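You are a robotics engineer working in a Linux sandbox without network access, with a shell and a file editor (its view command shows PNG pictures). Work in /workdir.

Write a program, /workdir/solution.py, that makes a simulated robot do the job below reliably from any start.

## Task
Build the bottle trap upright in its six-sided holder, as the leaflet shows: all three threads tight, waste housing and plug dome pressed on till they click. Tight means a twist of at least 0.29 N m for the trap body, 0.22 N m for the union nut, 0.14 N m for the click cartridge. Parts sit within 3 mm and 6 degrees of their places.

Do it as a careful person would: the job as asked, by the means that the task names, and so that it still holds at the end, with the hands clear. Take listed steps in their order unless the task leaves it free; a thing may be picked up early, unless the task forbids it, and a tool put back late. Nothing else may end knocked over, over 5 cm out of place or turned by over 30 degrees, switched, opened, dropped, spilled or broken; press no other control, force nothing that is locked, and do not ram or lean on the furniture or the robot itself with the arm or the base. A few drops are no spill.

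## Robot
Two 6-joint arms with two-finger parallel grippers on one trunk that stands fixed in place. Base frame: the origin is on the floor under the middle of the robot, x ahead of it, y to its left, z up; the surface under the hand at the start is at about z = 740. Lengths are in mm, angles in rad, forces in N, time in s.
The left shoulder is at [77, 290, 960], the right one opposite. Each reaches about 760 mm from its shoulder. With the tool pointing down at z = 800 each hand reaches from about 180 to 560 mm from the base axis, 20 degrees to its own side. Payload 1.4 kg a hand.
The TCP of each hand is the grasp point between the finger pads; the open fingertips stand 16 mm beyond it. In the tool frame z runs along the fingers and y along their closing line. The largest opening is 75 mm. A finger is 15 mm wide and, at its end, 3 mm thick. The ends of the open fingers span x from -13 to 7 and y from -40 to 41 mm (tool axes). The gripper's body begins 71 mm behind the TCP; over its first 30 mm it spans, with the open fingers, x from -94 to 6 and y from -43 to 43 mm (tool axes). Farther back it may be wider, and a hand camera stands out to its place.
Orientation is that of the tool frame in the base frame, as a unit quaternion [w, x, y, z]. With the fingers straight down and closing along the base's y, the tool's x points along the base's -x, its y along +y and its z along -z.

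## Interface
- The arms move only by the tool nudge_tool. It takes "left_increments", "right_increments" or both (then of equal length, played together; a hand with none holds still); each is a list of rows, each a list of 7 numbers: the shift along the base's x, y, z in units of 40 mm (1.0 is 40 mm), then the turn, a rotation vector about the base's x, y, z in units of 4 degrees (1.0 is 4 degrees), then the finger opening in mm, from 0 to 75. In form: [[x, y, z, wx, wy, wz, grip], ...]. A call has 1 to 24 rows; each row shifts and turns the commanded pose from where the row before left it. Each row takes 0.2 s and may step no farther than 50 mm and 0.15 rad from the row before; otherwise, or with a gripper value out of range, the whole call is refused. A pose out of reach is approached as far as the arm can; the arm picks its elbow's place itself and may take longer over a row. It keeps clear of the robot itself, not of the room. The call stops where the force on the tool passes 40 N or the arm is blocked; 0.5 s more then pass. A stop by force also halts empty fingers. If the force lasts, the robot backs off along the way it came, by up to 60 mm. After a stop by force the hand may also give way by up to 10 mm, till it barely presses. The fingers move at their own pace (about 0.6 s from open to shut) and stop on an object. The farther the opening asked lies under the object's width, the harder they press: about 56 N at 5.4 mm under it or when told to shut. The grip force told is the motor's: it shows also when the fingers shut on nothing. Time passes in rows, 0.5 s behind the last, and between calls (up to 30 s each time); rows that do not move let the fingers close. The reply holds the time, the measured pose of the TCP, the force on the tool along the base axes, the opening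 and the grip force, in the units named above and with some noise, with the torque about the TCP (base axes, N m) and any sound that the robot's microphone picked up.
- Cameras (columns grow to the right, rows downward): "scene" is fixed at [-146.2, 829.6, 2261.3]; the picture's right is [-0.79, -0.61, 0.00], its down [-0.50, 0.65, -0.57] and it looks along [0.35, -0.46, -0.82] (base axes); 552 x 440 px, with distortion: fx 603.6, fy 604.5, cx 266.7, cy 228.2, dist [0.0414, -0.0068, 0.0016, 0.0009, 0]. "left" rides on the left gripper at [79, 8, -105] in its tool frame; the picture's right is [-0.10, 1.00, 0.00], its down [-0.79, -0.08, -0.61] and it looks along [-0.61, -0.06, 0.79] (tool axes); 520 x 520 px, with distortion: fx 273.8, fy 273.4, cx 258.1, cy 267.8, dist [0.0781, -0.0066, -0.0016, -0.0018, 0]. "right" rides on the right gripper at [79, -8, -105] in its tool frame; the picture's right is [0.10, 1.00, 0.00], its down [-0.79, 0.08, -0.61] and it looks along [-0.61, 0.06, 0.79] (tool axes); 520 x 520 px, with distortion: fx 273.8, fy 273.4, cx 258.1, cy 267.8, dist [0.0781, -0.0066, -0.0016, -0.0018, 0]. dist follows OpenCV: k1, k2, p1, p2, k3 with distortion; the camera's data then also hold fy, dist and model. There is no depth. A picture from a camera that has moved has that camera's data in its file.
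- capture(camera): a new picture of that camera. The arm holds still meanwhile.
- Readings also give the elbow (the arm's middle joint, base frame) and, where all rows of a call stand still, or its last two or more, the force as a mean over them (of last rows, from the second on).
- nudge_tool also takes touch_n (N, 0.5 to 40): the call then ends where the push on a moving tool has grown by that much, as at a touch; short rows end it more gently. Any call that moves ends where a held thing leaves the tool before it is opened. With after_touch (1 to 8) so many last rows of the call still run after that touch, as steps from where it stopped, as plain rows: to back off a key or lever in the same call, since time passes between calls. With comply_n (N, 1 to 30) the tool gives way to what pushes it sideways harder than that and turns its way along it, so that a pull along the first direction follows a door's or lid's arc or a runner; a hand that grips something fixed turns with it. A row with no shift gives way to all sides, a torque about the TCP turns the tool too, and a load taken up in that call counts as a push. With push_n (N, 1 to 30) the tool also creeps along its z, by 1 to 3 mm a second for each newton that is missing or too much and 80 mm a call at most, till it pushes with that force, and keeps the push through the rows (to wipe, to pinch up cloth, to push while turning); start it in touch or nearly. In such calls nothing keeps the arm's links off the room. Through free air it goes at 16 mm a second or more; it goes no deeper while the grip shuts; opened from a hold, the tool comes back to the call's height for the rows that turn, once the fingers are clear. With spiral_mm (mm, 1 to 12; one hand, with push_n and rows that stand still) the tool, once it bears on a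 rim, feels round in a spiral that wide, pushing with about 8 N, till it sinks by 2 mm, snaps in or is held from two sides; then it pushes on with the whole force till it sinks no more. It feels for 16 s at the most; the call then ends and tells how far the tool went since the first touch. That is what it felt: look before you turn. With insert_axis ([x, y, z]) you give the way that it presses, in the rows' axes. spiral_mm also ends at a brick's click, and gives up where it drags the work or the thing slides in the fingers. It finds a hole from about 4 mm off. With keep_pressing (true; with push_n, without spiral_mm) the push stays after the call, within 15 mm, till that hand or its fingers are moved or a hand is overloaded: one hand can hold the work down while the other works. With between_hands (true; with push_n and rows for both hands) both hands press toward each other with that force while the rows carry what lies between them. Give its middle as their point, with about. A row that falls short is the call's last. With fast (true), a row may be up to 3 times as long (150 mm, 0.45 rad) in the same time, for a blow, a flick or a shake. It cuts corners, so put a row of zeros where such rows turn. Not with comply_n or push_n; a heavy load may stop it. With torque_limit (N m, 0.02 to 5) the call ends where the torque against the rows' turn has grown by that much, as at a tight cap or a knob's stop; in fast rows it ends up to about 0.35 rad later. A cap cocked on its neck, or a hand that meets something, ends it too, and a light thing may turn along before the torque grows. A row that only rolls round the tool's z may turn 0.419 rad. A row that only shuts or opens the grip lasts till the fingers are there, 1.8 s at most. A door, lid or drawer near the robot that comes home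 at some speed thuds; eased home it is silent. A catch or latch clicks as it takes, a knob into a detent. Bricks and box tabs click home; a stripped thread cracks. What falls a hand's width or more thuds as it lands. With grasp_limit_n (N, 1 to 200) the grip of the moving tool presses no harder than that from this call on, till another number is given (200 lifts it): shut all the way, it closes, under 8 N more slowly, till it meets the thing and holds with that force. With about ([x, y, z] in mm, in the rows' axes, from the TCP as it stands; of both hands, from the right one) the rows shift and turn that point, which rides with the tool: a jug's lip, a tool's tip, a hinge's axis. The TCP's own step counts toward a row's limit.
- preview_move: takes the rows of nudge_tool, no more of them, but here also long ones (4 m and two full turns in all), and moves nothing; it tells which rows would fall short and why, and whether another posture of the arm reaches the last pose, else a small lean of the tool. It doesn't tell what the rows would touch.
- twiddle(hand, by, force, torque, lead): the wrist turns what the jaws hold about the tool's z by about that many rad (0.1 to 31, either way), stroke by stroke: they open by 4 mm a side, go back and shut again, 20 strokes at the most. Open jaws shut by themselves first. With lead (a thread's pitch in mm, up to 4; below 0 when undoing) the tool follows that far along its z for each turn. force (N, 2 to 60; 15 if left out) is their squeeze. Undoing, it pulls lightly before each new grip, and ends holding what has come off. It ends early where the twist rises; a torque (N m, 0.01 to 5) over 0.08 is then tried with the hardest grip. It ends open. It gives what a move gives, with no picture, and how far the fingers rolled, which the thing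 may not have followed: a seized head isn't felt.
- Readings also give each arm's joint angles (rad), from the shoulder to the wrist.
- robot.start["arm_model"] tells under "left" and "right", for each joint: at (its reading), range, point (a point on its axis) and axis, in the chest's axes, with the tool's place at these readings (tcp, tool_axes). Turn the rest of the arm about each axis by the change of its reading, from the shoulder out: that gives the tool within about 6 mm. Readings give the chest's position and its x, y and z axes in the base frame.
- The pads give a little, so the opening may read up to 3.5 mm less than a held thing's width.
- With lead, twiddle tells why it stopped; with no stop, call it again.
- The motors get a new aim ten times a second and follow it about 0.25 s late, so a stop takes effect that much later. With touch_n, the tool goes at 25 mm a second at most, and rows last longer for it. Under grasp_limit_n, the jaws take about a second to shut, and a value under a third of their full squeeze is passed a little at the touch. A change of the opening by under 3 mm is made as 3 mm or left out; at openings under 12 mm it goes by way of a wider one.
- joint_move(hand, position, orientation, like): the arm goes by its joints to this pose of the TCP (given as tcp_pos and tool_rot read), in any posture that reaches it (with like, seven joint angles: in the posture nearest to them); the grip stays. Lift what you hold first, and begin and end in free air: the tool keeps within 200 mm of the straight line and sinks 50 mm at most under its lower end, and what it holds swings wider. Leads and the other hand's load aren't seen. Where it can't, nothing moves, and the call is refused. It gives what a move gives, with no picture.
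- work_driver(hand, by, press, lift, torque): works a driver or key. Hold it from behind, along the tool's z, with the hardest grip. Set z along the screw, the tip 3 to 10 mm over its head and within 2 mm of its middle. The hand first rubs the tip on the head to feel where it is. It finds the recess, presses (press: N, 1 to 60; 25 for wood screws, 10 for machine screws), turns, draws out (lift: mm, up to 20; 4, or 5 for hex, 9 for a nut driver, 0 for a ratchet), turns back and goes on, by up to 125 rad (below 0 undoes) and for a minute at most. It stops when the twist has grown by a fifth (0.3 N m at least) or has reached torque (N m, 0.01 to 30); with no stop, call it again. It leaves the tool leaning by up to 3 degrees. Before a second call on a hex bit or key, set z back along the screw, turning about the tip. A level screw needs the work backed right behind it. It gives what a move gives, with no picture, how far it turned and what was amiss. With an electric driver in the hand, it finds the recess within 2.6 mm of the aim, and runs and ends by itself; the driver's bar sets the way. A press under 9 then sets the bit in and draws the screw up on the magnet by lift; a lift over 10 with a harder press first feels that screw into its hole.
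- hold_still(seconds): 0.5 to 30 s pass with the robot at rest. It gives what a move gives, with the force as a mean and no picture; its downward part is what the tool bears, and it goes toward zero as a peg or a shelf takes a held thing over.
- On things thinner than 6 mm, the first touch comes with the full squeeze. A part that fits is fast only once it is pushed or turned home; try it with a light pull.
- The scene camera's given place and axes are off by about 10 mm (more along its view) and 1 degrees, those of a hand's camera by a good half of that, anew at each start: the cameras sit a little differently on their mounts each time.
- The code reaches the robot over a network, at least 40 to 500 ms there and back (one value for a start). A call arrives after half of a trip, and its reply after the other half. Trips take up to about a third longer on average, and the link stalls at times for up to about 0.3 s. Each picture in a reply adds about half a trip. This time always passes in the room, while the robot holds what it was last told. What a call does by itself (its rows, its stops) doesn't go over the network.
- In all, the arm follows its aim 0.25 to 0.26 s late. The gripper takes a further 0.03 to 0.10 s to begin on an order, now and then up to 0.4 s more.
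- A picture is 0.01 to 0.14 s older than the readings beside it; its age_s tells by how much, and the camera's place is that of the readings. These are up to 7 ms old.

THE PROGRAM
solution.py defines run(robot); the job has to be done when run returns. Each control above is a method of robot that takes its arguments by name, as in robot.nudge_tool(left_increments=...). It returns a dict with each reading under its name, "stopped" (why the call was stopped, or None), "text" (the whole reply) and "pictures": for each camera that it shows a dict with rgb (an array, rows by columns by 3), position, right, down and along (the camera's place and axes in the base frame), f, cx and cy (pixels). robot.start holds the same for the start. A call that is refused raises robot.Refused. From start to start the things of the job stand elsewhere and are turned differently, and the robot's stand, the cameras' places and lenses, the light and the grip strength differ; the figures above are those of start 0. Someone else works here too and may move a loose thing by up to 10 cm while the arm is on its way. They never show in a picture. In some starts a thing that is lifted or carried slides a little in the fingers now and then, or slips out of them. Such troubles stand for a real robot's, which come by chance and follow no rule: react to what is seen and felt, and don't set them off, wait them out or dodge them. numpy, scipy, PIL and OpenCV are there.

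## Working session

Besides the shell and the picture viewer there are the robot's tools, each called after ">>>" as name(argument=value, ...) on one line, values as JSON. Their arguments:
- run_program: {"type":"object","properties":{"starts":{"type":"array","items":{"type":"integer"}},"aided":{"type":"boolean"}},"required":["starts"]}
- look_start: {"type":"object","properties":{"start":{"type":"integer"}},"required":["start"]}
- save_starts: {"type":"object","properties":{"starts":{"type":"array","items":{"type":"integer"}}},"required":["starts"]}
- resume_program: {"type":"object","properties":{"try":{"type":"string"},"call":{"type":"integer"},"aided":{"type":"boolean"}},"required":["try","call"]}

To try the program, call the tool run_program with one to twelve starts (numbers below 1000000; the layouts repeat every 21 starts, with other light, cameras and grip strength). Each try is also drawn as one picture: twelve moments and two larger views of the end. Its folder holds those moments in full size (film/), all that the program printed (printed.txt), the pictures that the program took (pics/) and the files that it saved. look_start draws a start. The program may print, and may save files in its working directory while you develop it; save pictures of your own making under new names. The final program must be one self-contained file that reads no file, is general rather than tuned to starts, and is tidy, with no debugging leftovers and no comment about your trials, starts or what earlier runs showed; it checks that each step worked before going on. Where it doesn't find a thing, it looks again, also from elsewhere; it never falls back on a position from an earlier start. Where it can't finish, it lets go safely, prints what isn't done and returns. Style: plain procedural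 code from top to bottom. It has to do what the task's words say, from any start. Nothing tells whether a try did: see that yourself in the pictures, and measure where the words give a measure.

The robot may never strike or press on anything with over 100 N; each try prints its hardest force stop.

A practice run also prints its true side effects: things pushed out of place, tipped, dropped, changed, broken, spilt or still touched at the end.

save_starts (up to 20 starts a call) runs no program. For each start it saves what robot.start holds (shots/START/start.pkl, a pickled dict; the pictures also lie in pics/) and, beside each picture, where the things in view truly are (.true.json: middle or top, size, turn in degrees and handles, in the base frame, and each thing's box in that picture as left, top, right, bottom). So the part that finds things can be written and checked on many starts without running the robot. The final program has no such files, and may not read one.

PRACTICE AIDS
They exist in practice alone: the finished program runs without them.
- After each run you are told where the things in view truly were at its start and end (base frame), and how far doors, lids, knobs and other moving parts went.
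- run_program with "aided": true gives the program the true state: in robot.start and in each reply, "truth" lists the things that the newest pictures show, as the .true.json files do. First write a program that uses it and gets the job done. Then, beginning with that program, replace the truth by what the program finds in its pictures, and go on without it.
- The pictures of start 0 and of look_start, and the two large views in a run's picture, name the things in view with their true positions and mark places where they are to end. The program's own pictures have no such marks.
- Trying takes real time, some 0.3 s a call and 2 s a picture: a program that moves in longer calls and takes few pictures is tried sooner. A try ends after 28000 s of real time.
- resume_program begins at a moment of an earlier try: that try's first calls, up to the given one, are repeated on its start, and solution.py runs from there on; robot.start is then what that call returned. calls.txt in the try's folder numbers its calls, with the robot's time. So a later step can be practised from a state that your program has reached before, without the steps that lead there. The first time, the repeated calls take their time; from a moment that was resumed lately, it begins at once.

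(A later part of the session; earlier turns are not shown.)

```bash
cd /workdir/dev && cat src/40_see.py src/45_shapes.py src/46_parts.py src/55_world.py
```

```text
# ---------------------------------------------------------------- pictures

# A shut finger in the tool frame: its outline as the hand's camera sees it, and convex pieces that cover it.
FINGER = np.array([[-43.1, 1.8, -28.8], [-18.4, 0.23, -0.3], [-4.4, 0.05, 14.8], [5.7, 0.23, 15.4],
                   [6.8, 2.47, 14.9], [6.8, 7.4, -12.3], [6.95, 22.5, -48.8]])
GRIPPER_PIECES = [np.vstack([FINGER[1:6], [[6.8, 0.6, -12.3], [-29, 0.9, -12.3]]]),
                  np.vstack([FINGER[[0, 5, 6]], [[6.8, 0.6, -12.3], [-29, 0.9, -12.3], [7, 25, -75], [7, 2, -75], [-75, 2, -60]]]),
                  np.array([[7, 25, -60], [7, -40, -60], [40, 25, -110], [40, -40, -110], [-80, 25, -60], [-80, -40, -60]])]
FINGERS, COVERED = 1, 2  # marks for what hides a pixel


def make_view(picture, hand=None):
    """A picture with its camera's true pose and the colour planes in which edges are sought."""
    u, _, vt = np.linalg.svd(np.array([picture["right"], picture["down"], picture["along"]], float).T)
    view = SimpleNamespace(lens=picture, rgb=picture["rgb"], hand=hand, pose=(np.array(picture["position"], float), u @ vt))
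    red, green, blue = np.moveaxis(16 * np.sqrt(view.rgb.astype(np.float32) + 4), 2, 0)
    planes = np.dstack([(red + green + blue) / 3, 1.5 * (red - green), 0.4 * (red + green) - 0.8 * blue])
    view.planes = cv2.GaussianBlur(planes, (0, 0), 0.6)
    view.hidden, view.edges = np.zeros(view.rgb.shape[:2], np.uint8), {}
    if hand:
        view.read = with_backlash(hand, compose(view.pose, invert(mount(hand))))
        view.gap = S.gap[hand]
        locate_view(view)
    return view


def locate_view(view):
    view.tool = true_pose(view.hand, view.read)
    view.pose = compose(view.tool, mount(view.hand, S.errors[view.hand]))
    view.hidden = np.zeros_like(view.hidden)
    for piece, mark in zip(GRIPPER_PIECES, (FINGERS, FINGERS, COVERED)):
        for side in (1, -1):
            hide(view, place(view.tool, (piece + [0, view.gap / 2, 0]) * [1, side, 1]), mark)


def hide_hand(view, hand, point):
    """Marks where the other hand's fingers stand in front of a point."""
    for side in (1, -1):
        pieces = [place(here(hand), (piece + [0, S.gap[hand] / 2, 0]) * [1, side, 1]) for piece in GRIPPER_PIECES]
        if norm((pieces[0][1] - view.pose[0])[:2]) < norm((point - view.pose[0])[:2]) + 5:
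            for piece in pieces:
                hide(view, piece, COVERED, 3)


def hide(view, corners, mark, margin=2):
    """Marks the part of the picture that a convex thing covers."""
    between = (corners[:, None] + corners[None]).reshape(-1, 3) / 2
    uv = np.clip(pixels(view, between), -3000, 3000)
    hull = cv2.convexHull(np.round(uv).astype(np.int32))
    cv2.fillConvexPoly(view.hidden, hull, mark)
    cv2.polylines(view.hidden, [hull], True, mark, 2 * margin)


def look(camera):
    picture = S.robot.capture(camera=camera)["pictures"][camera]
    return make_view(picture, camera if camera in SIDE else None)


def lens_pixels(lens, points):
    depth = np.maximum(points[..., 2], 1e-3)
    x, y = points[..., 0] / depth, points[..., 1] / depth
    k1, k2, p1, p2 = lens.get("dist", [0] * 4)[:4]
    r2 = np.minimum(x * x + y * y, 4)
    k = 1 + k1 * r2 + k2 * r2 * r2
    return np.stack([lens["f"] * (x * k + 2 * p1 * x * y + p2 * (r2 + 2 * x * x)) + lens["cx"],
                     lens.get("fy", lens["f"]) * (y * k + p1 * (r2 + 2 * y * y) + 2 * p2 * x * y) + lens["cy"]], -1)


def pixels(view, points):
    return lens_pixels(view.lens, (np.asarray(points, float) - view.pose[0]) @ view.pose[1])


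def sample(image, uv, blend=cv2.INTER_LINEAR):
    """The image at a grid or list of pixel places; zero outside."""
    if uv.ndim == 2:
        return sample(image, uv[None], blend)[0]
    return cv2.remap(image, np.clip(uv.astype(np.float32), -9, 9999), None, blend)


def in_sight(view, uv, between=False):
    """Which pixel places are in the picture and not hidden; the fingers don't hide what is between them."""
    height, width = view.hidden.shape
    within = (np.abs(uv[..., 0] - width / 2) < width / 2 - 5) & (np.abs(uv[..., 1] - height / 2) < height / 2 - 5)
    return within & (sample(view.hidden, uv, cv2.INTER_NEAREST) <= FINGERS * between)


def trace(view, outline, pose):
    """An outline's points that a picture shows: in space, in pixels, their normals, and if they lie between the fingers."""
    points, tangents = outline(place(invert(pose), view.pose[0]))
    points = np.vstack([place(pose, points), view.pose[0] - view.pose[1][:, 2]])
    between = np.abs((points - view.tool[0]) @ view.tool[1][:, 1]) < view.gap / 2 + 1 if view.hand else np.zeros(len(points), bool)
    uv = pixels(view, points)
    seen = in_sight(view, uv, between) & ((points - view.pose[0]) @ view.pose[1][:, 2] > 20)
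    along = unit(pixels(view, points[seen] + 0.05 * tangents[seen[:-1]] @ pose[1].T) - uv[seen])
    return points[seen], uv[seen], along[:, ::-1] * [-1, 1], between[seen]


def find_edges(view, uv, normals, reach, colour=None, between=np.zeros(1, bool)):
    """For each point, how far along its normal the best edge lies, and how clear that edge is."""
    steps = np.arange(-reach - 1.5, reach + 1.51, 0.5)
    lines = uv[:, None] + steps[None, :, None] * normals[:, None]
    along = (normals[:, ::-1] * [1, -1])[:, None]
    profile = sum(sample(view.planes, lines + k * along) for k in (-1, 0, 1)) / 3
    change = profile[:, 2:] - profile[:, :-2]
    slope = norm(change) if colour is None else np.maximum(change @ colour, 0)
    steps = steps[1:-1]
    middle = slope[:, 1:-1]
    peak = (middle >= slope[:, :-2]) & (middle > slope[:, 2:]) & in_sight(view, lines[:, 2:-2], between[:, None])
    merit = peak * np.minimum(middle, 25) ** 0.7 * np.exp(-0.5 * (steps[1:-1] / (0.6 * reach)) ** 2)
    best = merit.argmax(1) + 1
    a, b, c = (slope[np.arange(len(uv)), best + k] for k in (-1, 0, 1))
    found = merit.max(1) > 0
    offset = steps[best] + 0.25 * (a - c) / np.minimum(a - 2 * b + c, -1e-6)
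    return np.where(found, offset, 0), found * np.clip((b - 1.5) / 8, 0, 1)


def edge_terms(view, outline, pose, reach, colour=None):
    """An outline's misses in a picture, their weights, and how a shift and turn of the pose changes them."""
    points, uv, normals, between = trace(view, outline, pose)
    if not len(points):
        return np.zeros(0), np.zeros(0), np.zeros((0, 6))
    misses, weights = find_edges(view, uv, normals, reach, colour, between)
    shift = np.stack([((pixels(view, points + 0.05 * e) - uv) * normals).sum(1) / 0.05 for e in np.eye(3)], 1)
    return misses, weights, np.hstack([shift, np.cross(points - pose[0], shift)])


def fit_pose(views, outline, pose, spread, reaches=(6, 4, 3, 2, 1.5), colour=None, centre=None):
    """Moves a thing's pose till its outline lies on the pictures' edges.

    spread tells how far the pose may stray from centre (the first pose if left out): three shifts and
    three turns in the base axes, or their covariance. The fit's support is the share of the outline found.
    Where two cameras see the thing, its distance from each follows from the other's picture, not from its size.
    """
    centre = pose if centre is None else centre
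    spread = np.asarray(spread, float)
    stereo = len({view.hand for view in views}) > 1
    prior = np.eye(6 + len(views)) / 25
    prior[:6, :6] = np.diag(spread ** -2.0) if spread.ndim == 1 else np.linalg.inv(spread)
    for reach in reaches:
        terms = [edge_terms(view, outline, pose, reach, colour) for view in views]
        misses, weights, J = (np.concatenate(t) for t in zip(*terms))
        depths = [np.outer(t[2][:, :3] @ unit(pose[0] - view.pose[0]), own) for t, view, own in zip(terms, views, np.eye(len(views)))]
        J = np.hstack([J, stereo * np.vstack(depths)])
        strayed = np.r_[pose[0] - centre[0], turn_vector(pose[1] @ centre[1].T), np.zeros(len(views))]
        step = 0 * strayed
        for scale in (reach, reach / 2, reach / 3, reach / 4):
            trust = weights / (1 + ((misses - J @ step) / scale) ** 2) ** 2 / max(reach / 2, 1.0) ** 2
            information = J.T @ (J * trust[:, None])
            step = np.linalg.solve(information + prior, J.T @ (trust * misses) - prior @ strayed)
        pose = pose[0] + step[:3], turn(step[3:6]) @ pose[1]
    hits = np.sqrt(weights) * np.exp(-0.5 * ((misses - J @ step) / 0.6) ** 2)
    by_view = np.split(hits, np.cumsum([len(t[0]) for t in terms])[:-1])
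    return SimpleNamespace(pose=pose, information=information[:6, :6], count=len(hits), support=hits.sum() / max(len(hits), 1),
                           least=min((part.mean() for part in by_view if len(part) > 10), default=0),
                           strayed=(strayed + step) @ prior @ (strayed + step))


def edge_maps(view, blur):
    """How clear an edge there is at each pixel, for eight directions, stacked into one image; clutter counts against it."""
    if blur not in view.edges:
        gx, gy = (cv2.Sobel(view.planes, cv2.CV_32F, k, 1 - k, scale=1 / 8) for k in (1, 0))
        xx, xy, yy = (gx * gx).sum(2), (gx * gy).sum(2), (gy * gy).sum(2)
        angle = np.arctan2(2 * xy, xx - yy) / 2
        slope = np.sqrt(np.hypot(2 * xy, xx - yy))
        grid = np.dstack(np.meshgrid(*(np.arange(n, dtype=np.float32) for n in slope.shape[::-1])))
        across = np.dstack([np.cos(angle), np.sin(angle)])
        crest = slope >= np.maximum(sample(slope, grid + across), sample(slope, grid - across))
        clear = crest * np.sqrt(np.clip((slope - 1.5) / 7, 0, 1))
        maps = [clear * np.cos(angle - k * np.pi / 8) ** 12 for k in range(8)]
        maps = [np.minimum(2.5 * blur * cv2.GaussianBlur(m, (0, 0), blur), 1) for m in np.float32(maps)]
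        view.edges[blur] = np.uint8(np.vstack([120 * (m + 1 - 0.7 * cv2.blur(m, (21, 21))) + 0.5 for m in maps]))
    return view.edges[blur]


def scan(view, outline, pose, shifts, blur=1.0):
    """For each shift of a thing, how much of its outline then lies on edges: the sum, and how many points show."""
    points, _, normals, between = trace(view, outline, pose)
    if not len(points):
        return np.zeros(len(shifts)), np.zeros(len(shifts))
    uv = lens_pixels(view.lens, np.float32((points - view.pose[0]) @ view.pose[1]) + np.float32(shifts @ view.pose[1])[:, None])
    seen = in_sight(view, uv, between)
    uv[..., 1] += view.hidden.shape[0] * (np.round(np.arctan2(normals[:, 1], normals[:, 0]) * 8 / np.pi) % 8)
    return (sample(edge_maps(view, blur), uv) * seen).sum(1) / 120 - seen.sum(1), seen.sum(1)


def peaks(scores, places, apart, count):
    """The indices of the best scores whose places lie apart."""
    scores, found = np.array(scores, float), []
    while len(found) < count and scores.max() > -np.inf:
        found.append(scores.argmax())
        scores[norm(places - places[found[-1]]) < apart] = -np.inf
    return found


def freeze(outline, pose, views):
    """An outline that stays as the cameras see it at this pose."""
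    eyes = np.array([place(invert(pose), view.pose[0]) for view in views])
    shown = [outline(eye) for eye in eyes]
    return lambda eye: shown[norm(eyes - eye).argmin()]


def locate(views, outline, guesses, spread):
    """Finds a thing within twice the spread (a covariance) of one of some guessed poses; the first is the likeliest."""
    sizes, axes = np.linalg.eigh(spread[:3, :3])
    pixel = min(norm(guesses[0][0] - view.pose[0]) / view.lens["f"] for view in views)
    for blur in (1.0, 1.5, 2.2, 3.2):
        step = 1.4 * blur * pixel
        counts = (2 * np.sqrt(sizes) / step).astype(int)
        if np.prod(2 * counts + 1) < min(5000, 15000 / len(guesses)):
            break
    shifts = np.stack(np.meshgrid(*(np.arange(-n, n + 1) * step for n in counts)), -1).reshape(-1, 3) @ axes.T
    penalty = 0.01 * (shifts @ np.linalg.inv(spread[:3, :3]) * shifts).sum(1)
    finds = []
    for guess in guesses:
        frozen = freeze(outline, guess, views)
        total, count = np.sum([scan(view, frozen, guess, shifts, blur) for view in views], 0)
        scores = total / max(count.max(), 1) - penalty
        finds += [(scores[k], guess, frozen, shifts[k], max(count.max(), 1)) for k in peaks(scores, shifts, 2.5 * step, 3)]
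    fits = []
    for _, guess, frozen, shift, count in sorted(finds, key=lambda find: -find[0])[:min(2 + len(guesses), 8)]:
        fit = fit_pose(views, frozen, (guess[0] + shift, guess[1]), spread, (2 + 2 * blur, 3, 2, 1.5), centre=guess)
        fits.append((fit.support * min(fit.count / count + 0.2, 1) - 0.01 * fit.strayed + 0.02 * (guess is guesses[0]), fit.pose, guess))
    _, pose, guess = max(fits, key=lambda fit: fit[0])
    return fit_pose(views, outline, pose, spread, (2, 1.5), centre=guess)
# ---------------------------------------------------------------- turned shapes

def turned(profile, pose=(np.zeros(3), np.eye(3))):
    """A solid of revolution from its profile: corners (radius, height, shows as a crease), counter-clockwise."""
    profile = np.array(profile, float)
    section = np.zeros((int(5 * profile[:, 1].max()) + 12, int(5 * profile[:, 0].max()) + 7), np.uint8)
    cv2.fillPoly(section, [np.round(80 * (profile[:, :2] + [0, 1])).astype(np.int32)], 1, shift=4)
    return SimpleNamespace(profile=profile, pose=pose, section=cv2.erode(section, np.ones((4, 4), np.uint8)))


def shifted(pieces, pose):
    return [SimpleNamespace(**{**vars(piece), "pose": compose(pose, piece.pose)}) for piece in pieces]


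def inside(pieces, points):
    found = np.zeros(points.shape[:-1], bool)
    for piece in pieces:
        local = (points - piece.pose[0]) @ piece.pose[1]
        uv = 5 * np.stack([np.hypot(local[..., 0], local[..., 1]), local[..., 2] + 1], -1)
        found |= sample(piece.section, uv, cv2.INTER_NEAREST) > 0
    return found


def turned_edges(piece, eye, spacing):
    """Points and directions along the rims and flanks of a turned piece that may show from the eye."""
    eye = place(invert(piece.pose), eye)
    toward, far = bearing(eye), np.hypot(*eye[:2])
    corners = piece.profile[:, :2]
    sides = np.roll(corners, -1, 0) - corners
    normals = unit(sides[:, ::-1] * [1, -1])
    points, tangents = [np.zeros((0, 3))], [np.zeros((0, 3))]
    for k, (radius, height, crease) in enumerate(piece.profile):
        if radius > 1:
            angles = np.linspace(-np.pi, np.pi, 2 * int(np.pi * radius / spacing) + 6, endpoint=False)
            sight = unit(np.c_[far * np.cos(angles) - radius, far * np.sin(angles), 0 * angles + eye[2] - height])[:, ::2]
            before, after = sight @ normals[k - 1], sight @ normals[k]
            rim = (before * after < 0) & (normals[k - 1] @ sides[k] < 0)
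            shows = rim | (np.minimum(before, after) > 0.12) & bool(crease)
            ways = np.c_[np.cos(angles + toward), np.sin(angles + toward), 0 * angles][shows]
            points.append(radius * ways + [0, 0, height])
            tangents.append(np.cross(UP, ways) * np.where(before > 0, -1, 1)[shows, None])
        if normals[k, 0] > 0.05 and norm(sides[k]) > 2.5:
            cosine = (radius - normals[k, 1] * (eye[2] - height) / normals[k, 0]) / max(far, 1e-6)
            count = int(norm(sides[k]) / spacing) + 1
            for side in (1, -1) if abs(cosine) < 1 else ():
                plane = np.array([level(toward + side * np.arccos(cosine)), UP])
                points.append((corners[k] + sides[k] * (np.arange(count)[:, None] + 0.5) / count) @ plane)
                tangents.append(np.tile(-side * unit(sides[k]) @ plane, (count, 1)))
    return place(piece.pose, np.vstack(points)), np.vstack(tangents) @ piece.pose[1].T
# ---------------------------------------------------------------- the parts, in the leaflet's order

def part(profile, grips, squeeze, mate, seat, let_go=0.0, lying=None, slope=0.0, free=0.0):
    """Describes a part.

    grips: (width, height that the fingertips go down to, distance from the axis); squeeze: the grip in N; mate: what it goes on;
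    seat: its foot's height in the trap; let_go: how far above that it is let go; lying: its middle's height when it lies on its side;
    free: how far it goes down past its mate's top before the fit gets close.
    """
    radius = max(corner[0] for corner in profile)
    return SimpleNamespace(pieces=[turned(profile)], grips=[(*grip, 0)[:3] for grip in grips], squeeze=squeeze, mate=mate, seat=seat,
                           let_go=let_go, lying=lying or radius, slope=slope, free=free, height=max(corner[1] for corner in profile), radius=radius)


PARTS = {
    "cup": part([(0, 0, 0), (22, 0, 0), (22, 14, 0), (28, 19, 0), (28, 44, 1), (24.45, 44, 0), (24.45, 57.3, 0), (23.5, 58, 0),
                 (21.25, 58, 1), (21.25, 15, 0), (0, 15, 0)], [(56, 24)], 30, "holder", 8),
    "seal": part([(25.35, 1, 0), (26.1, 0, 0), (29, 0, 0), (30, 1, 0), (30, 3, 0), (29, 4, 0), (26.1, 4, 0), (25.35, 3, 0)],
                 [(4.6, -1.5, 27.7), (4.6, -1.5, -27.7)], 12, "cup", 52, 17),
    "body": part([(26.1, 0, 1), (29.7, 0, 1), (29.7, 14, 0), (28.1, 14, 0), (28.1, 53, 1), (25, 56, 1), (20.5, 56, 0), (20.5, 70, 0),
                  (19.5, 72, 0), (17.65, 72, 1), (17.65, 20, 0), (26.1, 20, 0)], [(41, 58), (60, 9)], 40, "cup", 56, 6, 28.3, 0.04),
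    "tube": part([(14, 0, 0), (15.4, 0, 0), (16, 0.8, 0), (16, 99.2, 0), (15.4, 100, 0), (14, 100, 1)], [(32, 74)], 30, "body", 84),
    "washer": part([(17.5, 0, 1), (19.1, 0, 1), (20.5, 8, 1), (16.4, 8, 1)], [(41, -2)], 12, "tube", 128, 3),
    "nut": part([(21.5, 0, 0), (25.8, 0, 1), (25.8, 21, 0), (24, 24, 1), (16.7, 24, 1), (16.7, 21, 0), (21.5, 21, 0)], [(52, 5)], 30, "tube", 116, 6, free=18),
    "housing": part([(16.5, 0, 0), (21.1, 0, 1), (21.1, 19.3, 0), (24.1, 22, 0), (24.1, 40, 0), (29, 40, 0), (29, 44, 1), (21.5, 44, 0),
                     (21.5, 47.6, 0), (20.3, 49, 0), (18.65, 49, 1), (18.65, 20, 0), (0, 20, 0), (0, 19, 0), (16.5, 19, 0)], [(58, 33)], 200, "tube", 168, 1),
    "gasket": part([(22, 0, 0), (29, 0, 1), (29, 7, 0), (28, 8, 0), (22.8, 8, 0), (22, 7.2, 0)], [(7, 2.5, 25.5), (7, 2.5, -25.5)], 12, "housing", 212, 7.5),
    "strainer": part([(4.5, 0, 0), (16.3, 0, 0), (17.85, 1.5, 0), (17.85, 18, 0), (30, 18, 0), (29.25, 20.2, 1), (18, 22, 1),
                      (15.6, 18, 1), (15.6, 2, 0), (4.5, 2, 0)], [(60, 11), (5, 20, 26)], 25, "housing", 201, 12),
    "cartridge": part([(0, 0, 0), (3, 0, 0), (3.75, 1, 0), (3.75, 18, 0), (10.9, 18, 1), (10.9, 50, 1), (4.1, 50, 0), (4.1, 57.3, 0),
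                       (3.3, 58, 0), (0, 58, 0)], [(22, 40), (22, 30), (22, 36)], 30, "strainer", 186, 5, free=18),
    "dome": part([(0, 0, 0), (12.3, 0, 0), (12.3, 9, 0), (29, 9, 0), (28.2, 16.4, 1), (21, 19.2, 0), (11, 21.3, 0), (0, 22, 0)],
                 [(58, 5)], 200, "cartridge", 236, 1),
}
PARTS["body"].pieces.append(turned([(13.15, 20, 0), (15.8, 20, 0), (15.8, 47, 1), (13.15, 47, 1)], (np.array([0, 0, 35.0]), ry(np.pi / 2))))
CLICKS = "housing", "dome"
CUP_FOOT = 45.0, 14.0  # across flats, height


def foot_edges(eye):
    """The edges of the cup's six-sided foot that face the eye."""
    corners = hexagon(CUP_FOOT[0])
    points, tangents = prism_edges(corners, 0, CUP_FOOT[1], eye, 3, rim_only=True)
    heights = np.arange(1.0, CUP_FOOT[1], 1.5)
    upright = np.array([[*corner, z] for corner in corners for z in heights])
    low = points[:, 2] < 1
    return np.vstack([points[low], upright]), np.vstack([tangents[low], np.tile(UP, (len(upright), 1))])


def part_outline(name, others=(), pose=(np.zeros(3), np.eye(3)), anchor=0.0, spacing=3.0):
    """The outline of a part or the holder at a pose, less what it and other parts (name, pose) hide.

    It is given about the point at the height anchor on the part's axis.
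    """
    pieces = PARTS[name].pieces if name in PARTS else []
    covers = [piece for other, at in others for piece in shifted(PARTS[other].pieces, compose(invert(pose), at))]

    def solid(points):
        found = inside([*pieces, *covers], points)
        if name == "cup":
            found |= (across_flats(points) < CUP_FOOT[0] - 0.6) & (np.abs(points[..., 2] - CUP_FOOT[1] / 2) < CUP_FOOT[1] / 2 - 0.2)
            if "holder" in S.fixed and norm((pose[0] - S.fixed["holder"][0])[:2]) < 20:
                found |= holder_solid(place(compose(invert(S.fixed["holder"]), pose), points))
        return found

    def outline(eye):
        eye = eye + anchor * UP
        curves = [turned_edges(piece, eye, spacing) for piece in pieces] or [holder_outline(eye)]
        if name == "cup":
            above = curves[0][0][:, 2] > CUP_FOOT[1] + 0.5
            curves = [(curves[0][0][above], curves[0][1][above]), foot_edges(eye)]
        points, tangents = unhidden(curves, eye, solid, 100)
        return points - anchor * UP, tangents
    return outline
# ---------------------------------------------------------------- what stands on the table

# Blocks (middle, half size, turn) that make up the holder and the rack.
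FIXED_BLOCKS = {"holder": [([0, 0, 3], [50, 70, 3.5], 0)] + [([0, 0, 10], [20.9, 36.1, 9], k * np.pi / 3) for k in range(3)],
                "rack": [([0, 0, 3], [40, 120, 3.5], 0), ([0, 17.5, 10], [12, 93, 4], 0), ([0, -102, 14], [13, 13, 13], 0)]}
LEAFLET_LEAN, LEAFLET_HALF = 0.35, 210.0
TRUNK, TRUNK_HALF = np.array([0, 0, 830.0]), np.array([160, 430, 30.0])  # the slab that carries the arms


def part_blocks(name, pose):
    """Cylinders that cover a part."""
    blocks = []
    for piece in shifted(PARTS[name].pieces, pose):
        for (r0, z0, _), (r1, z1, _) in zip(piece.profile, np.roll(piece.profile, -1, 0)):
            if z1 > z0 + 1.5:
                blocks.append(((place(piece.pose, [0, 0, (z0 + z1) / 2]), piece.pose[1]), [max(r0, r1)] * 2 + [(z1 - z0) / 2], True))
    return blocks


def fixed_blocks(name):
    return [(compose(S.fixed[name], (middle, rz(yaw))), half, False) for middle, half, yaw in FIXED_BLOCKS[name]]


def seat_pose(name, yaw=0.0, above=0.0):
    return compose(S.fixed["holder"], ([0, 0, PARTS[name].seat + above], rz(yaw)))


def parts_before(name):
    return list(PARTS)[:list(PARTS).index(name)]


def obstacles(but=(), turn_of=None):
    """Blocks that cover everything the arms could hit, but for the named things: now, or when a part's turn has come."""
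    blocks = [((TRUNK, np.eye(3)), TRUNK_HALF + 13, False)] + [((shoulder(hand) - 35 * UP, np.eye(3)), [70, 70, 85], True) for hand in SIDE]
    if S.unseen:
        blocks.append(((np.array([0, 0, TABLE]), np.eye(3)), [1000, 1000, PARTS["tube"].height], False))
    for name, pose in S.fixed.items():
        if name == "leaflet" and name not in but:
            blocks.append((compose(pose, ([57, 0, 130], ry(LEAFLET_LEAN))), [10, 215, 145] + S.leaflet_doubt, False))
        elif name not in but:
            blocks += fixed_blocks(name)
    for name, pose in S.places.items():
        if name not in but:
            due = turn_of and name in parts_before(turn_of) and name not in S.built
            blocks += part_blocks(name, seat_pose(name) if due else pose)
    return blocks


def part_balls(name, pose):
    """Balls that roughly cover a part."""
    balls = []
    for (middle, axes), (radius, _, half), _ in part_blocks(name, pose):
        size = min(radius, max(half, 4))
        rim = [(radius - size) * level(a) for a in np.arange(8) * np.pi / 4]
        balls += [[*(middle + axes @ (at + [0, 0, z])), size] for at in rim for z in {size - half, 0, half - size} if z == 0 or half > size]
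    return np.array(balls)
```

```bash
cd /workdir/dev && cat src/75_handle.py src/80_press.py src/85_screw.py
```

```text
# ---------------------------------------------------------------- taking and bringing parts

def spread_in(axes, shifts, turns):
    """The covariance of a pose that may stray by so much along and about some axes."""
    both = np.kron(np.eye(2), axes)
    return both @ np.diag(np.r_[shifts, np.array(turns) * DEG] ** 2) @ both.T


def steer(hand, goal, step=5.0):
    """Goes straight to a pose, allowing for how far the tool now trails its command."""
    (at, R), command = here(hand), aim(hand)
    return go_straight(hand, (command[0] + goal[0] - at, goal[1] @ R.T @ command[1]), step)


def settle(hand, goal, within=(0.5, 0.5, 0.8), tries=6):
    """Corrects the command till the readings say that the tool is at the goal."""
    for _ in range(tries):
        (at, R), command = here(hand), aim(hand)
        if norm((goal[0] - at) / within) < 1 or norm(command[0] - at) > 6:
            break
        follow(hand, [(command[0] + 0.6 * (goal[0] - at), turn(0.4 * turn_vector(goal[1] @ R.T)) @ command[1])])


def see_resting(view, name, pose, within):
    """Finds a part on the table near a pose."""
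    turns = [0.3, 0.3, 8 if name == "cup" else 0.01] if standing(pose) else [3, 3, 8]
    angles = (0, -20, 20, -10, 10, 30) if within > 4 and (name == "cup" or not standing(pose)) else (0,)
    anchor = PARTS[name].height / 2
    guesses = [(centre_of(name, pose), rz(a * DEG) @ pose[1]) for a in angles]
    fit = locate([view], part_outline(name, anchor=anchor), guesses, spread_in(np.eye(3), [within / 2, within / 2, 2], turns))
    fit.pose = place(fit.pose, -anchor * UP), fit.pose[1]
    return fit


def slid_guesses(pose, tool_pose, angles):
    """A held part's pose when it has swung between the finger pads by each of some angles."""
    pivot = place(tool_pose, PAD)
    return [(pivot + R @ (pose[0] - pivot), R @ pose[1]) for R in (turn(a * DEG * tool_pose[1][:, 1]) for a in angles)]


def see_held(view, name):
    """Finds a part between the fingers: where it should be, unless it clearly has slid."""
    pose, outline = compose(view.tool, S.hold[view.hand].pose), part_outline(name)
    loose = 3 if by_wall(name) else 0.3
    kept = locate([view], outline, [pose], spread_in(view.tool[1], [1, loose / 3, 1], [loose / 2] * 3))
    slid = locate([view], outline, slid_guesses(pose, view.tool, (0, -7, 7)), spread_in(view.tool[1], [5, loose, 5], [loose, 5, loose]))
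    return slid if slid.support > kept.support + 0.08 else kept


def top_of(name):
    return PARTS[name].height if name in PARTS else HOLDER_TOP


def tower():
    return [("holder", S.fixed["holder"])] + [(name, S.places[name]) for name in S.built]


def screens(name, others):
    """The parts at the tower that may hide some of the named one."""
    return [entry for entry in dict(tower() + list(others)).items() if entry[0] not in (name, "holder")]


def register(view, others):
    """Corrects a picture's camera by where it shows the tower, past other parts; gives the correction."""
    firm = [entry for entry in tower() if entry[0] not in ("tube", "washer", "cartridge", *dict(others))]
    top = place(firm[-1][1], top_of(firm[-1][0]) * UP)

    def outline(eye):
        curves = []
        for name, at in firm[-4:]:
            points, tangents = part_outline(name, screens(name, others), at, spacing=4)(place(invert(at), eye + top))
            curves.append((place(at, points) - top, tangents @ at[1].T))
        return [np.vstack(c) for c in zip(*curves)]

    fit = locate([view], outline, [(top, np.eye(3))], spread_in(np.eye(3), [3] * 3, [0.4] * 3))
    if fit.support < 0.5:
        wide = locate([view], outline, [(top, np.eye(3))], spread_in(np.eye(3), [10, 10, 4], [0.5] * 3))
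        fit = wide if wide.support > fit.support + 0.07 else fit
    view.registered = fit.support > 0.35 and fit.count > 20
    shift = (top - fit.pose[0]) * view.registered
    view.pose, view.tool = (view.pose[0] + shift, view.pose[1]), (view.tool[0] + shift, view.tool[1])
    return shift


def see_in_tower(views, name, guesses, anchor, others, spread):
    """Finds a part at the tower; the spread is that of the point at the height anchor on its axis."""
    outline = part_outline(name, screens(name, others), guesses[0], anchor)
    fit = locate(views, outline, [(place(pose, anchor * UP), pose[1]) for pose in guesses], spread)
    fit.point, fit.pose = fit.pose[0], (place(fit.pose, -anchor * UP), fit.pose[1])
    return fit


def upright_spread(name, shift, lean):
    return spread_in(np.eye(3), [shift] * 3, [lean, lean, 3 if name in ("holder", "cup", "body") else 0.01])


def watch(hand, target, worker):
    """Takes a hand to where its camera sees a target from the side of the other hand, which goes through the worker poses."""
    other = OTHER[hand]
    its_balls = np.vstack([arm_balls(other, pose, hand_balls(other, 75)) for pose in worker])
    its_sight = bearing(target - place(worker[0], mount(other)[0]))
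    nearest, balls, choices = surroundings(obstacles()), hand_balls(hand, S.gap[hand]), []
    for heading in np.arange(0, 360, 10) * DEG:
        for distance, tilt in ((190, 52), (220, 52), (220, 64), (260, 52), (260, 64), (320, 52), (320, 64), (400, 52)):
            pose = viewpoint(hand, target, tool(heading, tilt * DEG), distance, (0, -0.3))
            if slack(hand, pose) > 0.08:
                own = arm_balls(hand, pose, balls)
                sight = np.linspace(place(pose, mount(hand)[0]), target, 12)[:-3]
                if apart(own, its_balls) > 45 and nearest(own) > 20 and apart(np.c_[sight, 0 * sight[:, 0]], its_balls) > 10:
                    choices.append((abs(np.sin(heading - its_sight)) / distance * min(slack(hand, pose), 0.35) ** 0.5, pose))
    for _, pose in sorted(choices, key=lambda choice: -choice[0])[:3]:
        if find_way(hand, inverse(hand, S.command[hand], True), motor_joints(hand, pose)):
            travel(hand, pose)
            S.watcher = hand
            return
    park(hand)


def look_at_tower(hand, others):
    """Pictures of the tower from a hand and from the other one, if it watches, and how the first had to be corrected."""
    views = [look(hand)]
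    if S.watcher == OTHER[hand]:
        views.append(look(S.watcher))
        hide_hand(views[1], hand, S.fixed["holder"][0])
    shifts = [register(view, others) for view in views]
    return [view for view in views if view.registered or view.hand == hand], shifts[0]


def line_up(name, hand, yaw, hover, within, looks):
    """Steers the held part, by what the cameras show, till it hovers over the one that it goes on.

    Gives the tool's pose at which the part's foot would be level with that one's top, and true over it.
    """
    mate = PARTS[name].mate
    base, carried = dict(tower())[mate], None
    for trial in range(looks):
        pose = compose(here(hand), carried or S.hold[hand].pose)
        views, shift = look_at_tower(hand, [(name, pose)])
        pose = pose if carried else (pose[0] + shift, pose[1])
        loose = mate in ("tube", "cartridge") and not carried
        lower = see_in_tower(views, mate, [base], top_of(mate), [(name, pose)], upright_spread(mate, *((2.5, 2) if loose else (0.8, 0.5))))
        if carried:
            upper = see_in_tower(views, name, [pose], 0, [(mate, lower.pose)], upright_spread(name, 1.2, 0.7))
        else:
            upper = see_in_tower(views, name, slid_guesses(pose, views[0].tool, (0, -5, 5)), 0, [(mate, lower.pose)],
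                                 spread_in(views[0].tool[1], [5, 2, 5], [1, 3, 1]))
        if min(lower.support, upper.support) < 0.22:
            raise Trouble(f"the {name} doesn't show over the {mate}")
        base, carried = lower.pose, compose(invert(here(hand)), upper.pose)
        R = base[1] @ rz(yaw) if name == "cup" else swing(upper.pose[1][:, 2], base[1][:, 2] if mate == "tube" else UP) @ upper.pose[1]
        goal, axis = compose((lower.point, R), invert(carried)), R[:, 2]
        miss = (upper.point - lower.point - hover * axis) @ R
        if trial == looks - 1 or trial and norm(miss[:2]) < within and abs(miss[2]) < 0.3 * hover + 0.5:
            break
        above = goal[0] + (hover if trial else 9) * axis, goal[1]
        steer(hand, above)
        settle(hand, above, (within, within, 1.5))
    return goal, axis


def lower(hand, start, axis, depth, free=0.0):
    """Lowers the tool along an axis, steering it for the first free mm; gives how far it got."""
    done, sag = 0.0, (aim(hand)[0] - here(hand)[0]) @ axis
    top = aim(hand)[0] @ axis + (start[0] - here(hand)[0]) @ axis
    while done < depth + 2.5:
        at, R = aim(hand)
        miss = start[0] - here(hand)[0]
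        aside = 0.6 * (miss - (miss @ axis) * axis) * (done <= free)
        done += 5 if free + 6 < done < depth - 8 or done < free - 8 else 2.5
        reply = follow(hand, [(at + aside + (top - done - at @ axis) * axis, R)])
        if (here(hand)[0] - aim(hand)[0]) @ axis + sag > 3.8 or reply["stopped"]:
            break
    return (start[0] - here(hand)[0]) @ axis
# ---------------------------------------------------------------- pressing

STIFFNESS = np.array([370, 370, 370, 16, 16, 16.0])  # of the joints, in N m per rad


def jacobian(hand, q):
    """How the finger pads shift and turn with each joint."""
    before = forward(hand, q)
    after = [forward(hand, q + nudge) for nudge in 1e-4 * np.eye(6)]
    return np.array([np.r_[place(pose, PAD) - place(before, PAD), turn_vector(pose[1] @ before[1].T)] for pose in after]).T / 1e-4


def press(hand, most):
    """Pushes the held part straight down, harder and harder till it clicks, and eases off; tells whether it clicked.

    The soft joints are wound up for each force, so that the tool neither slides nor tips.
    """
    goal, rest = here(hand), inverse(hand, S.read[hand], loose=True)
    J, weight, errors = jacobian(hand, rest), weight_torques(hand, rest), S.errors[hand]
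    per_newton, trim, clicked, resting = J[2] / 1000, np.zeros(6), False, S.read[hand][0][2]

    def wind_up(force):
        torques = force * per_newton
        return forward(hand, rest + trim - torques / STIFFNESS + joint_errors(weight, errors) - joint_errors(weight + torques, errors))

    for force in np.arange(3.0, 2 * most, 2.0):
        reply = send(hand, [wind_up(force)])
        felt = reply[hand + "_contact_force"][2]
        pose = real_pose(hand, inverse(hand, S.read[hand], loose=True), errors, weight + felt * per_newton)
        miss = np.r_[(place(goal, PAD) - place(pose, PAD)) * [1, 1, 0], turn_vector(goal[1] @ pose[1].T)]
        trim += 0.5 * np.linalg.solve(J, miss)
        clicked = "snap" in reply["text"] or "click" in reply["text"]
        if clicked or reply["stopped"] or felt > most:
            break
    for share in np.arange(0.85, -0.1, -0.15):
        if S.read[hand][0][2] > resting + 1 or reply["stopped"]:
            S.command[hand] = S.read[hand]
            break
        trim *= 0.7
        reply = send(hand, [wind_up(max(share, 0) * force)])
    return clicked
# ---------------------------------------------------------------- screwing

# For each thread: its pitch, its turns, the twist that is asked, and the one that is aimed at, as the readings are rough.
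THREADS = {"body": (3.0, 2, 0.29, 0.47), "nut": (3.0, 2, 0.22, 0.43), "cartridge": (1.25, 4, 0.14, 0.28)}


def close_in(hand, pose, others=()):
    """Takes the open hand to a pose at the tower, guided by its camera; gives how far off the arm is there."""
    travel(hand, backed(pose, 40))
    shift = -register(look(hand), others)
    go_straight(hand, (pose[0] + shift, pose[1]), 8)
    shift = -register(look(hand), others)
    settle(hand, (pose[0] + shift, pose[1]))
    return shift


def brace(hand):
    """Holds the housing by its neck, from the side, so that it can't turn along."""
    foot, R = S.places["housing"][0], None
    for aside in np.arange(50, -11, -5) * DEG:
        R = tool(bearing(foot - shoulder(hand)) - SIDE[hand] * aside, 90 * DEG)
        pose = foot - 2 * UP - 11 * R[:, 2], R
        if min(slack(hand, pose), slack(hand, backed(pose, 40))) > 0.12:
            break
    S.grip[hand] = 70.0
    close_in(hand, pose)
    set_grip(hand, 0, grasp_limit_n=200)
    if abs(S.gap[hand] - 41) > 4:
        raise Trouble("the housing isn't held by its neck")


def let_loose(hand, opening, strained=True):
    """Takes the strain off the arm, opens the fingers and draws them back."""
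    if strained:
        go_straight(hand, here(hand))
    set_grip(hand, opening)
    go_straight(hand, backed(aim(hand)), 10)


def stroke_pose(name, foot, heading, tilt):
    return compose((foot + UP, np.eye(3)), grasp(name, 0, heading, tilt))


def plan_strokes(name, foot, hand, opening):
    """The lean and the first and last heading for long strokes round a part."""
    nearest, plans = surroundings(obstacles([name])), []
    balls = hand_balls(hand, opening)
    its_balls = arm_balls(OTHER[hand], here(OTHER[hand]), hand_balls(OTHER[hand], 70))
    for tilt in (0, 12, 22, 30, 37, 45, 52, 60, 68, 76):
        run = 0
        for heading in bearing(foot - shoulder(hand)) + np.arange(-110, 111, 5) * DEG:
            pose = stroke_pose(name, foot, heading, tilt * DEG)
            own = arm_balls(hand, pose, balls)
            fine = min(slack(hand, pose), slack(hand, backed(pose, 40)) + 0.04) > 0.1 and nearest(own) > -0.5 and apart(own, its_balls) > 6
            run = run + 1 if fine else 0
            plans.append((min(run, 25) + 0.05 * run - 0.15 * abs(tilt - 22), tilt * DEG, heading, run - 1))
    _, tilt, first, steps = max(plans)
    if steps < 5:
        raise Trouble(f"no room to turn the {name}")
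    spare = max(steps - 24, 0) * 2.5 * DEG
    return tilt, first - spare, first - steps * 5 * DEG + spare


def screw(name, hand):
    """Turns a part down its thread, stroke by stroke, till the twist shows that it is tight; gives how far it turned."""
    pitch, turns, asked, wanted = THREADS[name]
    foot, width, length = S.places[name][0], PARTS[name].grips[0][0], turns * 2 * np.pi
    S.grip[hand] = opening = 40.0 if name == "cartridge" else 72.0
    tilt, first, last = plan_strokes(name, foot, hand, opening)
    foot = foot + close_in(hand, stroke_pose(name, foot, (first + last) / 2, tilt))
    foot = foot + aim(hand)[0] - here(hand)[0]
    turned_by, idle, twists, best, careful = 0.0, [], [0, 0], 0.0, 0

    def heading():
        return first + wrap(bearing(-aim(hand)[1][:, 0]) - first)

    def turn_to(goal, step, lift=0.0, **options):
        start = heading()
        angles = np.linspace(start, goal, int(abs(goal - start) / (step * DEG)) + 2)[1:]
        sunk = np.minimum(turned_by + np.maximum(start - angles, 0), length) * pitch / (2 * np.pi)
        lifts = lift * (np.arange(len(angles)) < len(angles) - 2)
        reply = follow(hand, [stroke_pose(name, foot + z * UP, angle, tilt) for angle, z in zip(angles, lifts - sunk)], **options)
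        return reply, start - heading()

    while best < wanted and turned_by < length + 1.2 * 2 * np.pi:
        if S.grip[hand] or heading() < last + 0.5 * DEG:
            set_grip(hand, opening)
            if "out of reach" in turn_to(first, 6.5, 2.5)[0]["text"]:
                first = heading() - 4 * DEG
                turn_to(first, 6.5)
            set_grip(hand, 0, grasp_limit_n=200)
            if abs(S.gap[hand] - width + 1) > 4:
                let_loose(hand, opening)
                raise Trouble(f"the {name} isn't between the fingers")
        if careful:
            reply, angle = turn_to(heading() - 1.5 * DEG, 2)
            twists.append(reply[hand + "_torque"][2] - np.median(idle or [0.07]))
            best, careful = max(best, np.mean(twists[-3:])), 4 if twists[-1] > 0.5 * asked else careful - 1
        else:
            near_end = turned_by + first - last > length - np.pi / 2
            reply, angle = turn_to(last, 2.5 if near_end else 5, torque_limit=0.5 * wanted)
            careful = 4 if reply["stopped"] or reply[hand + "_torque"][2] > np.median(idle or [0.07]) + asked else 0
            idle += [reply[hand + "_torque"][2]] * (not careful and not near_end)
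        turned_by += angle
        if "out of reach" in reply["text"]:
            last = heading() + 4 * DEG
        if first - last < 15 * DEG:
            break
    let_loose(hand, opening)
    if best < asked + 0.04:
        raise Trouble(f"the {name} doesn't get tight")
    return turned_by
```

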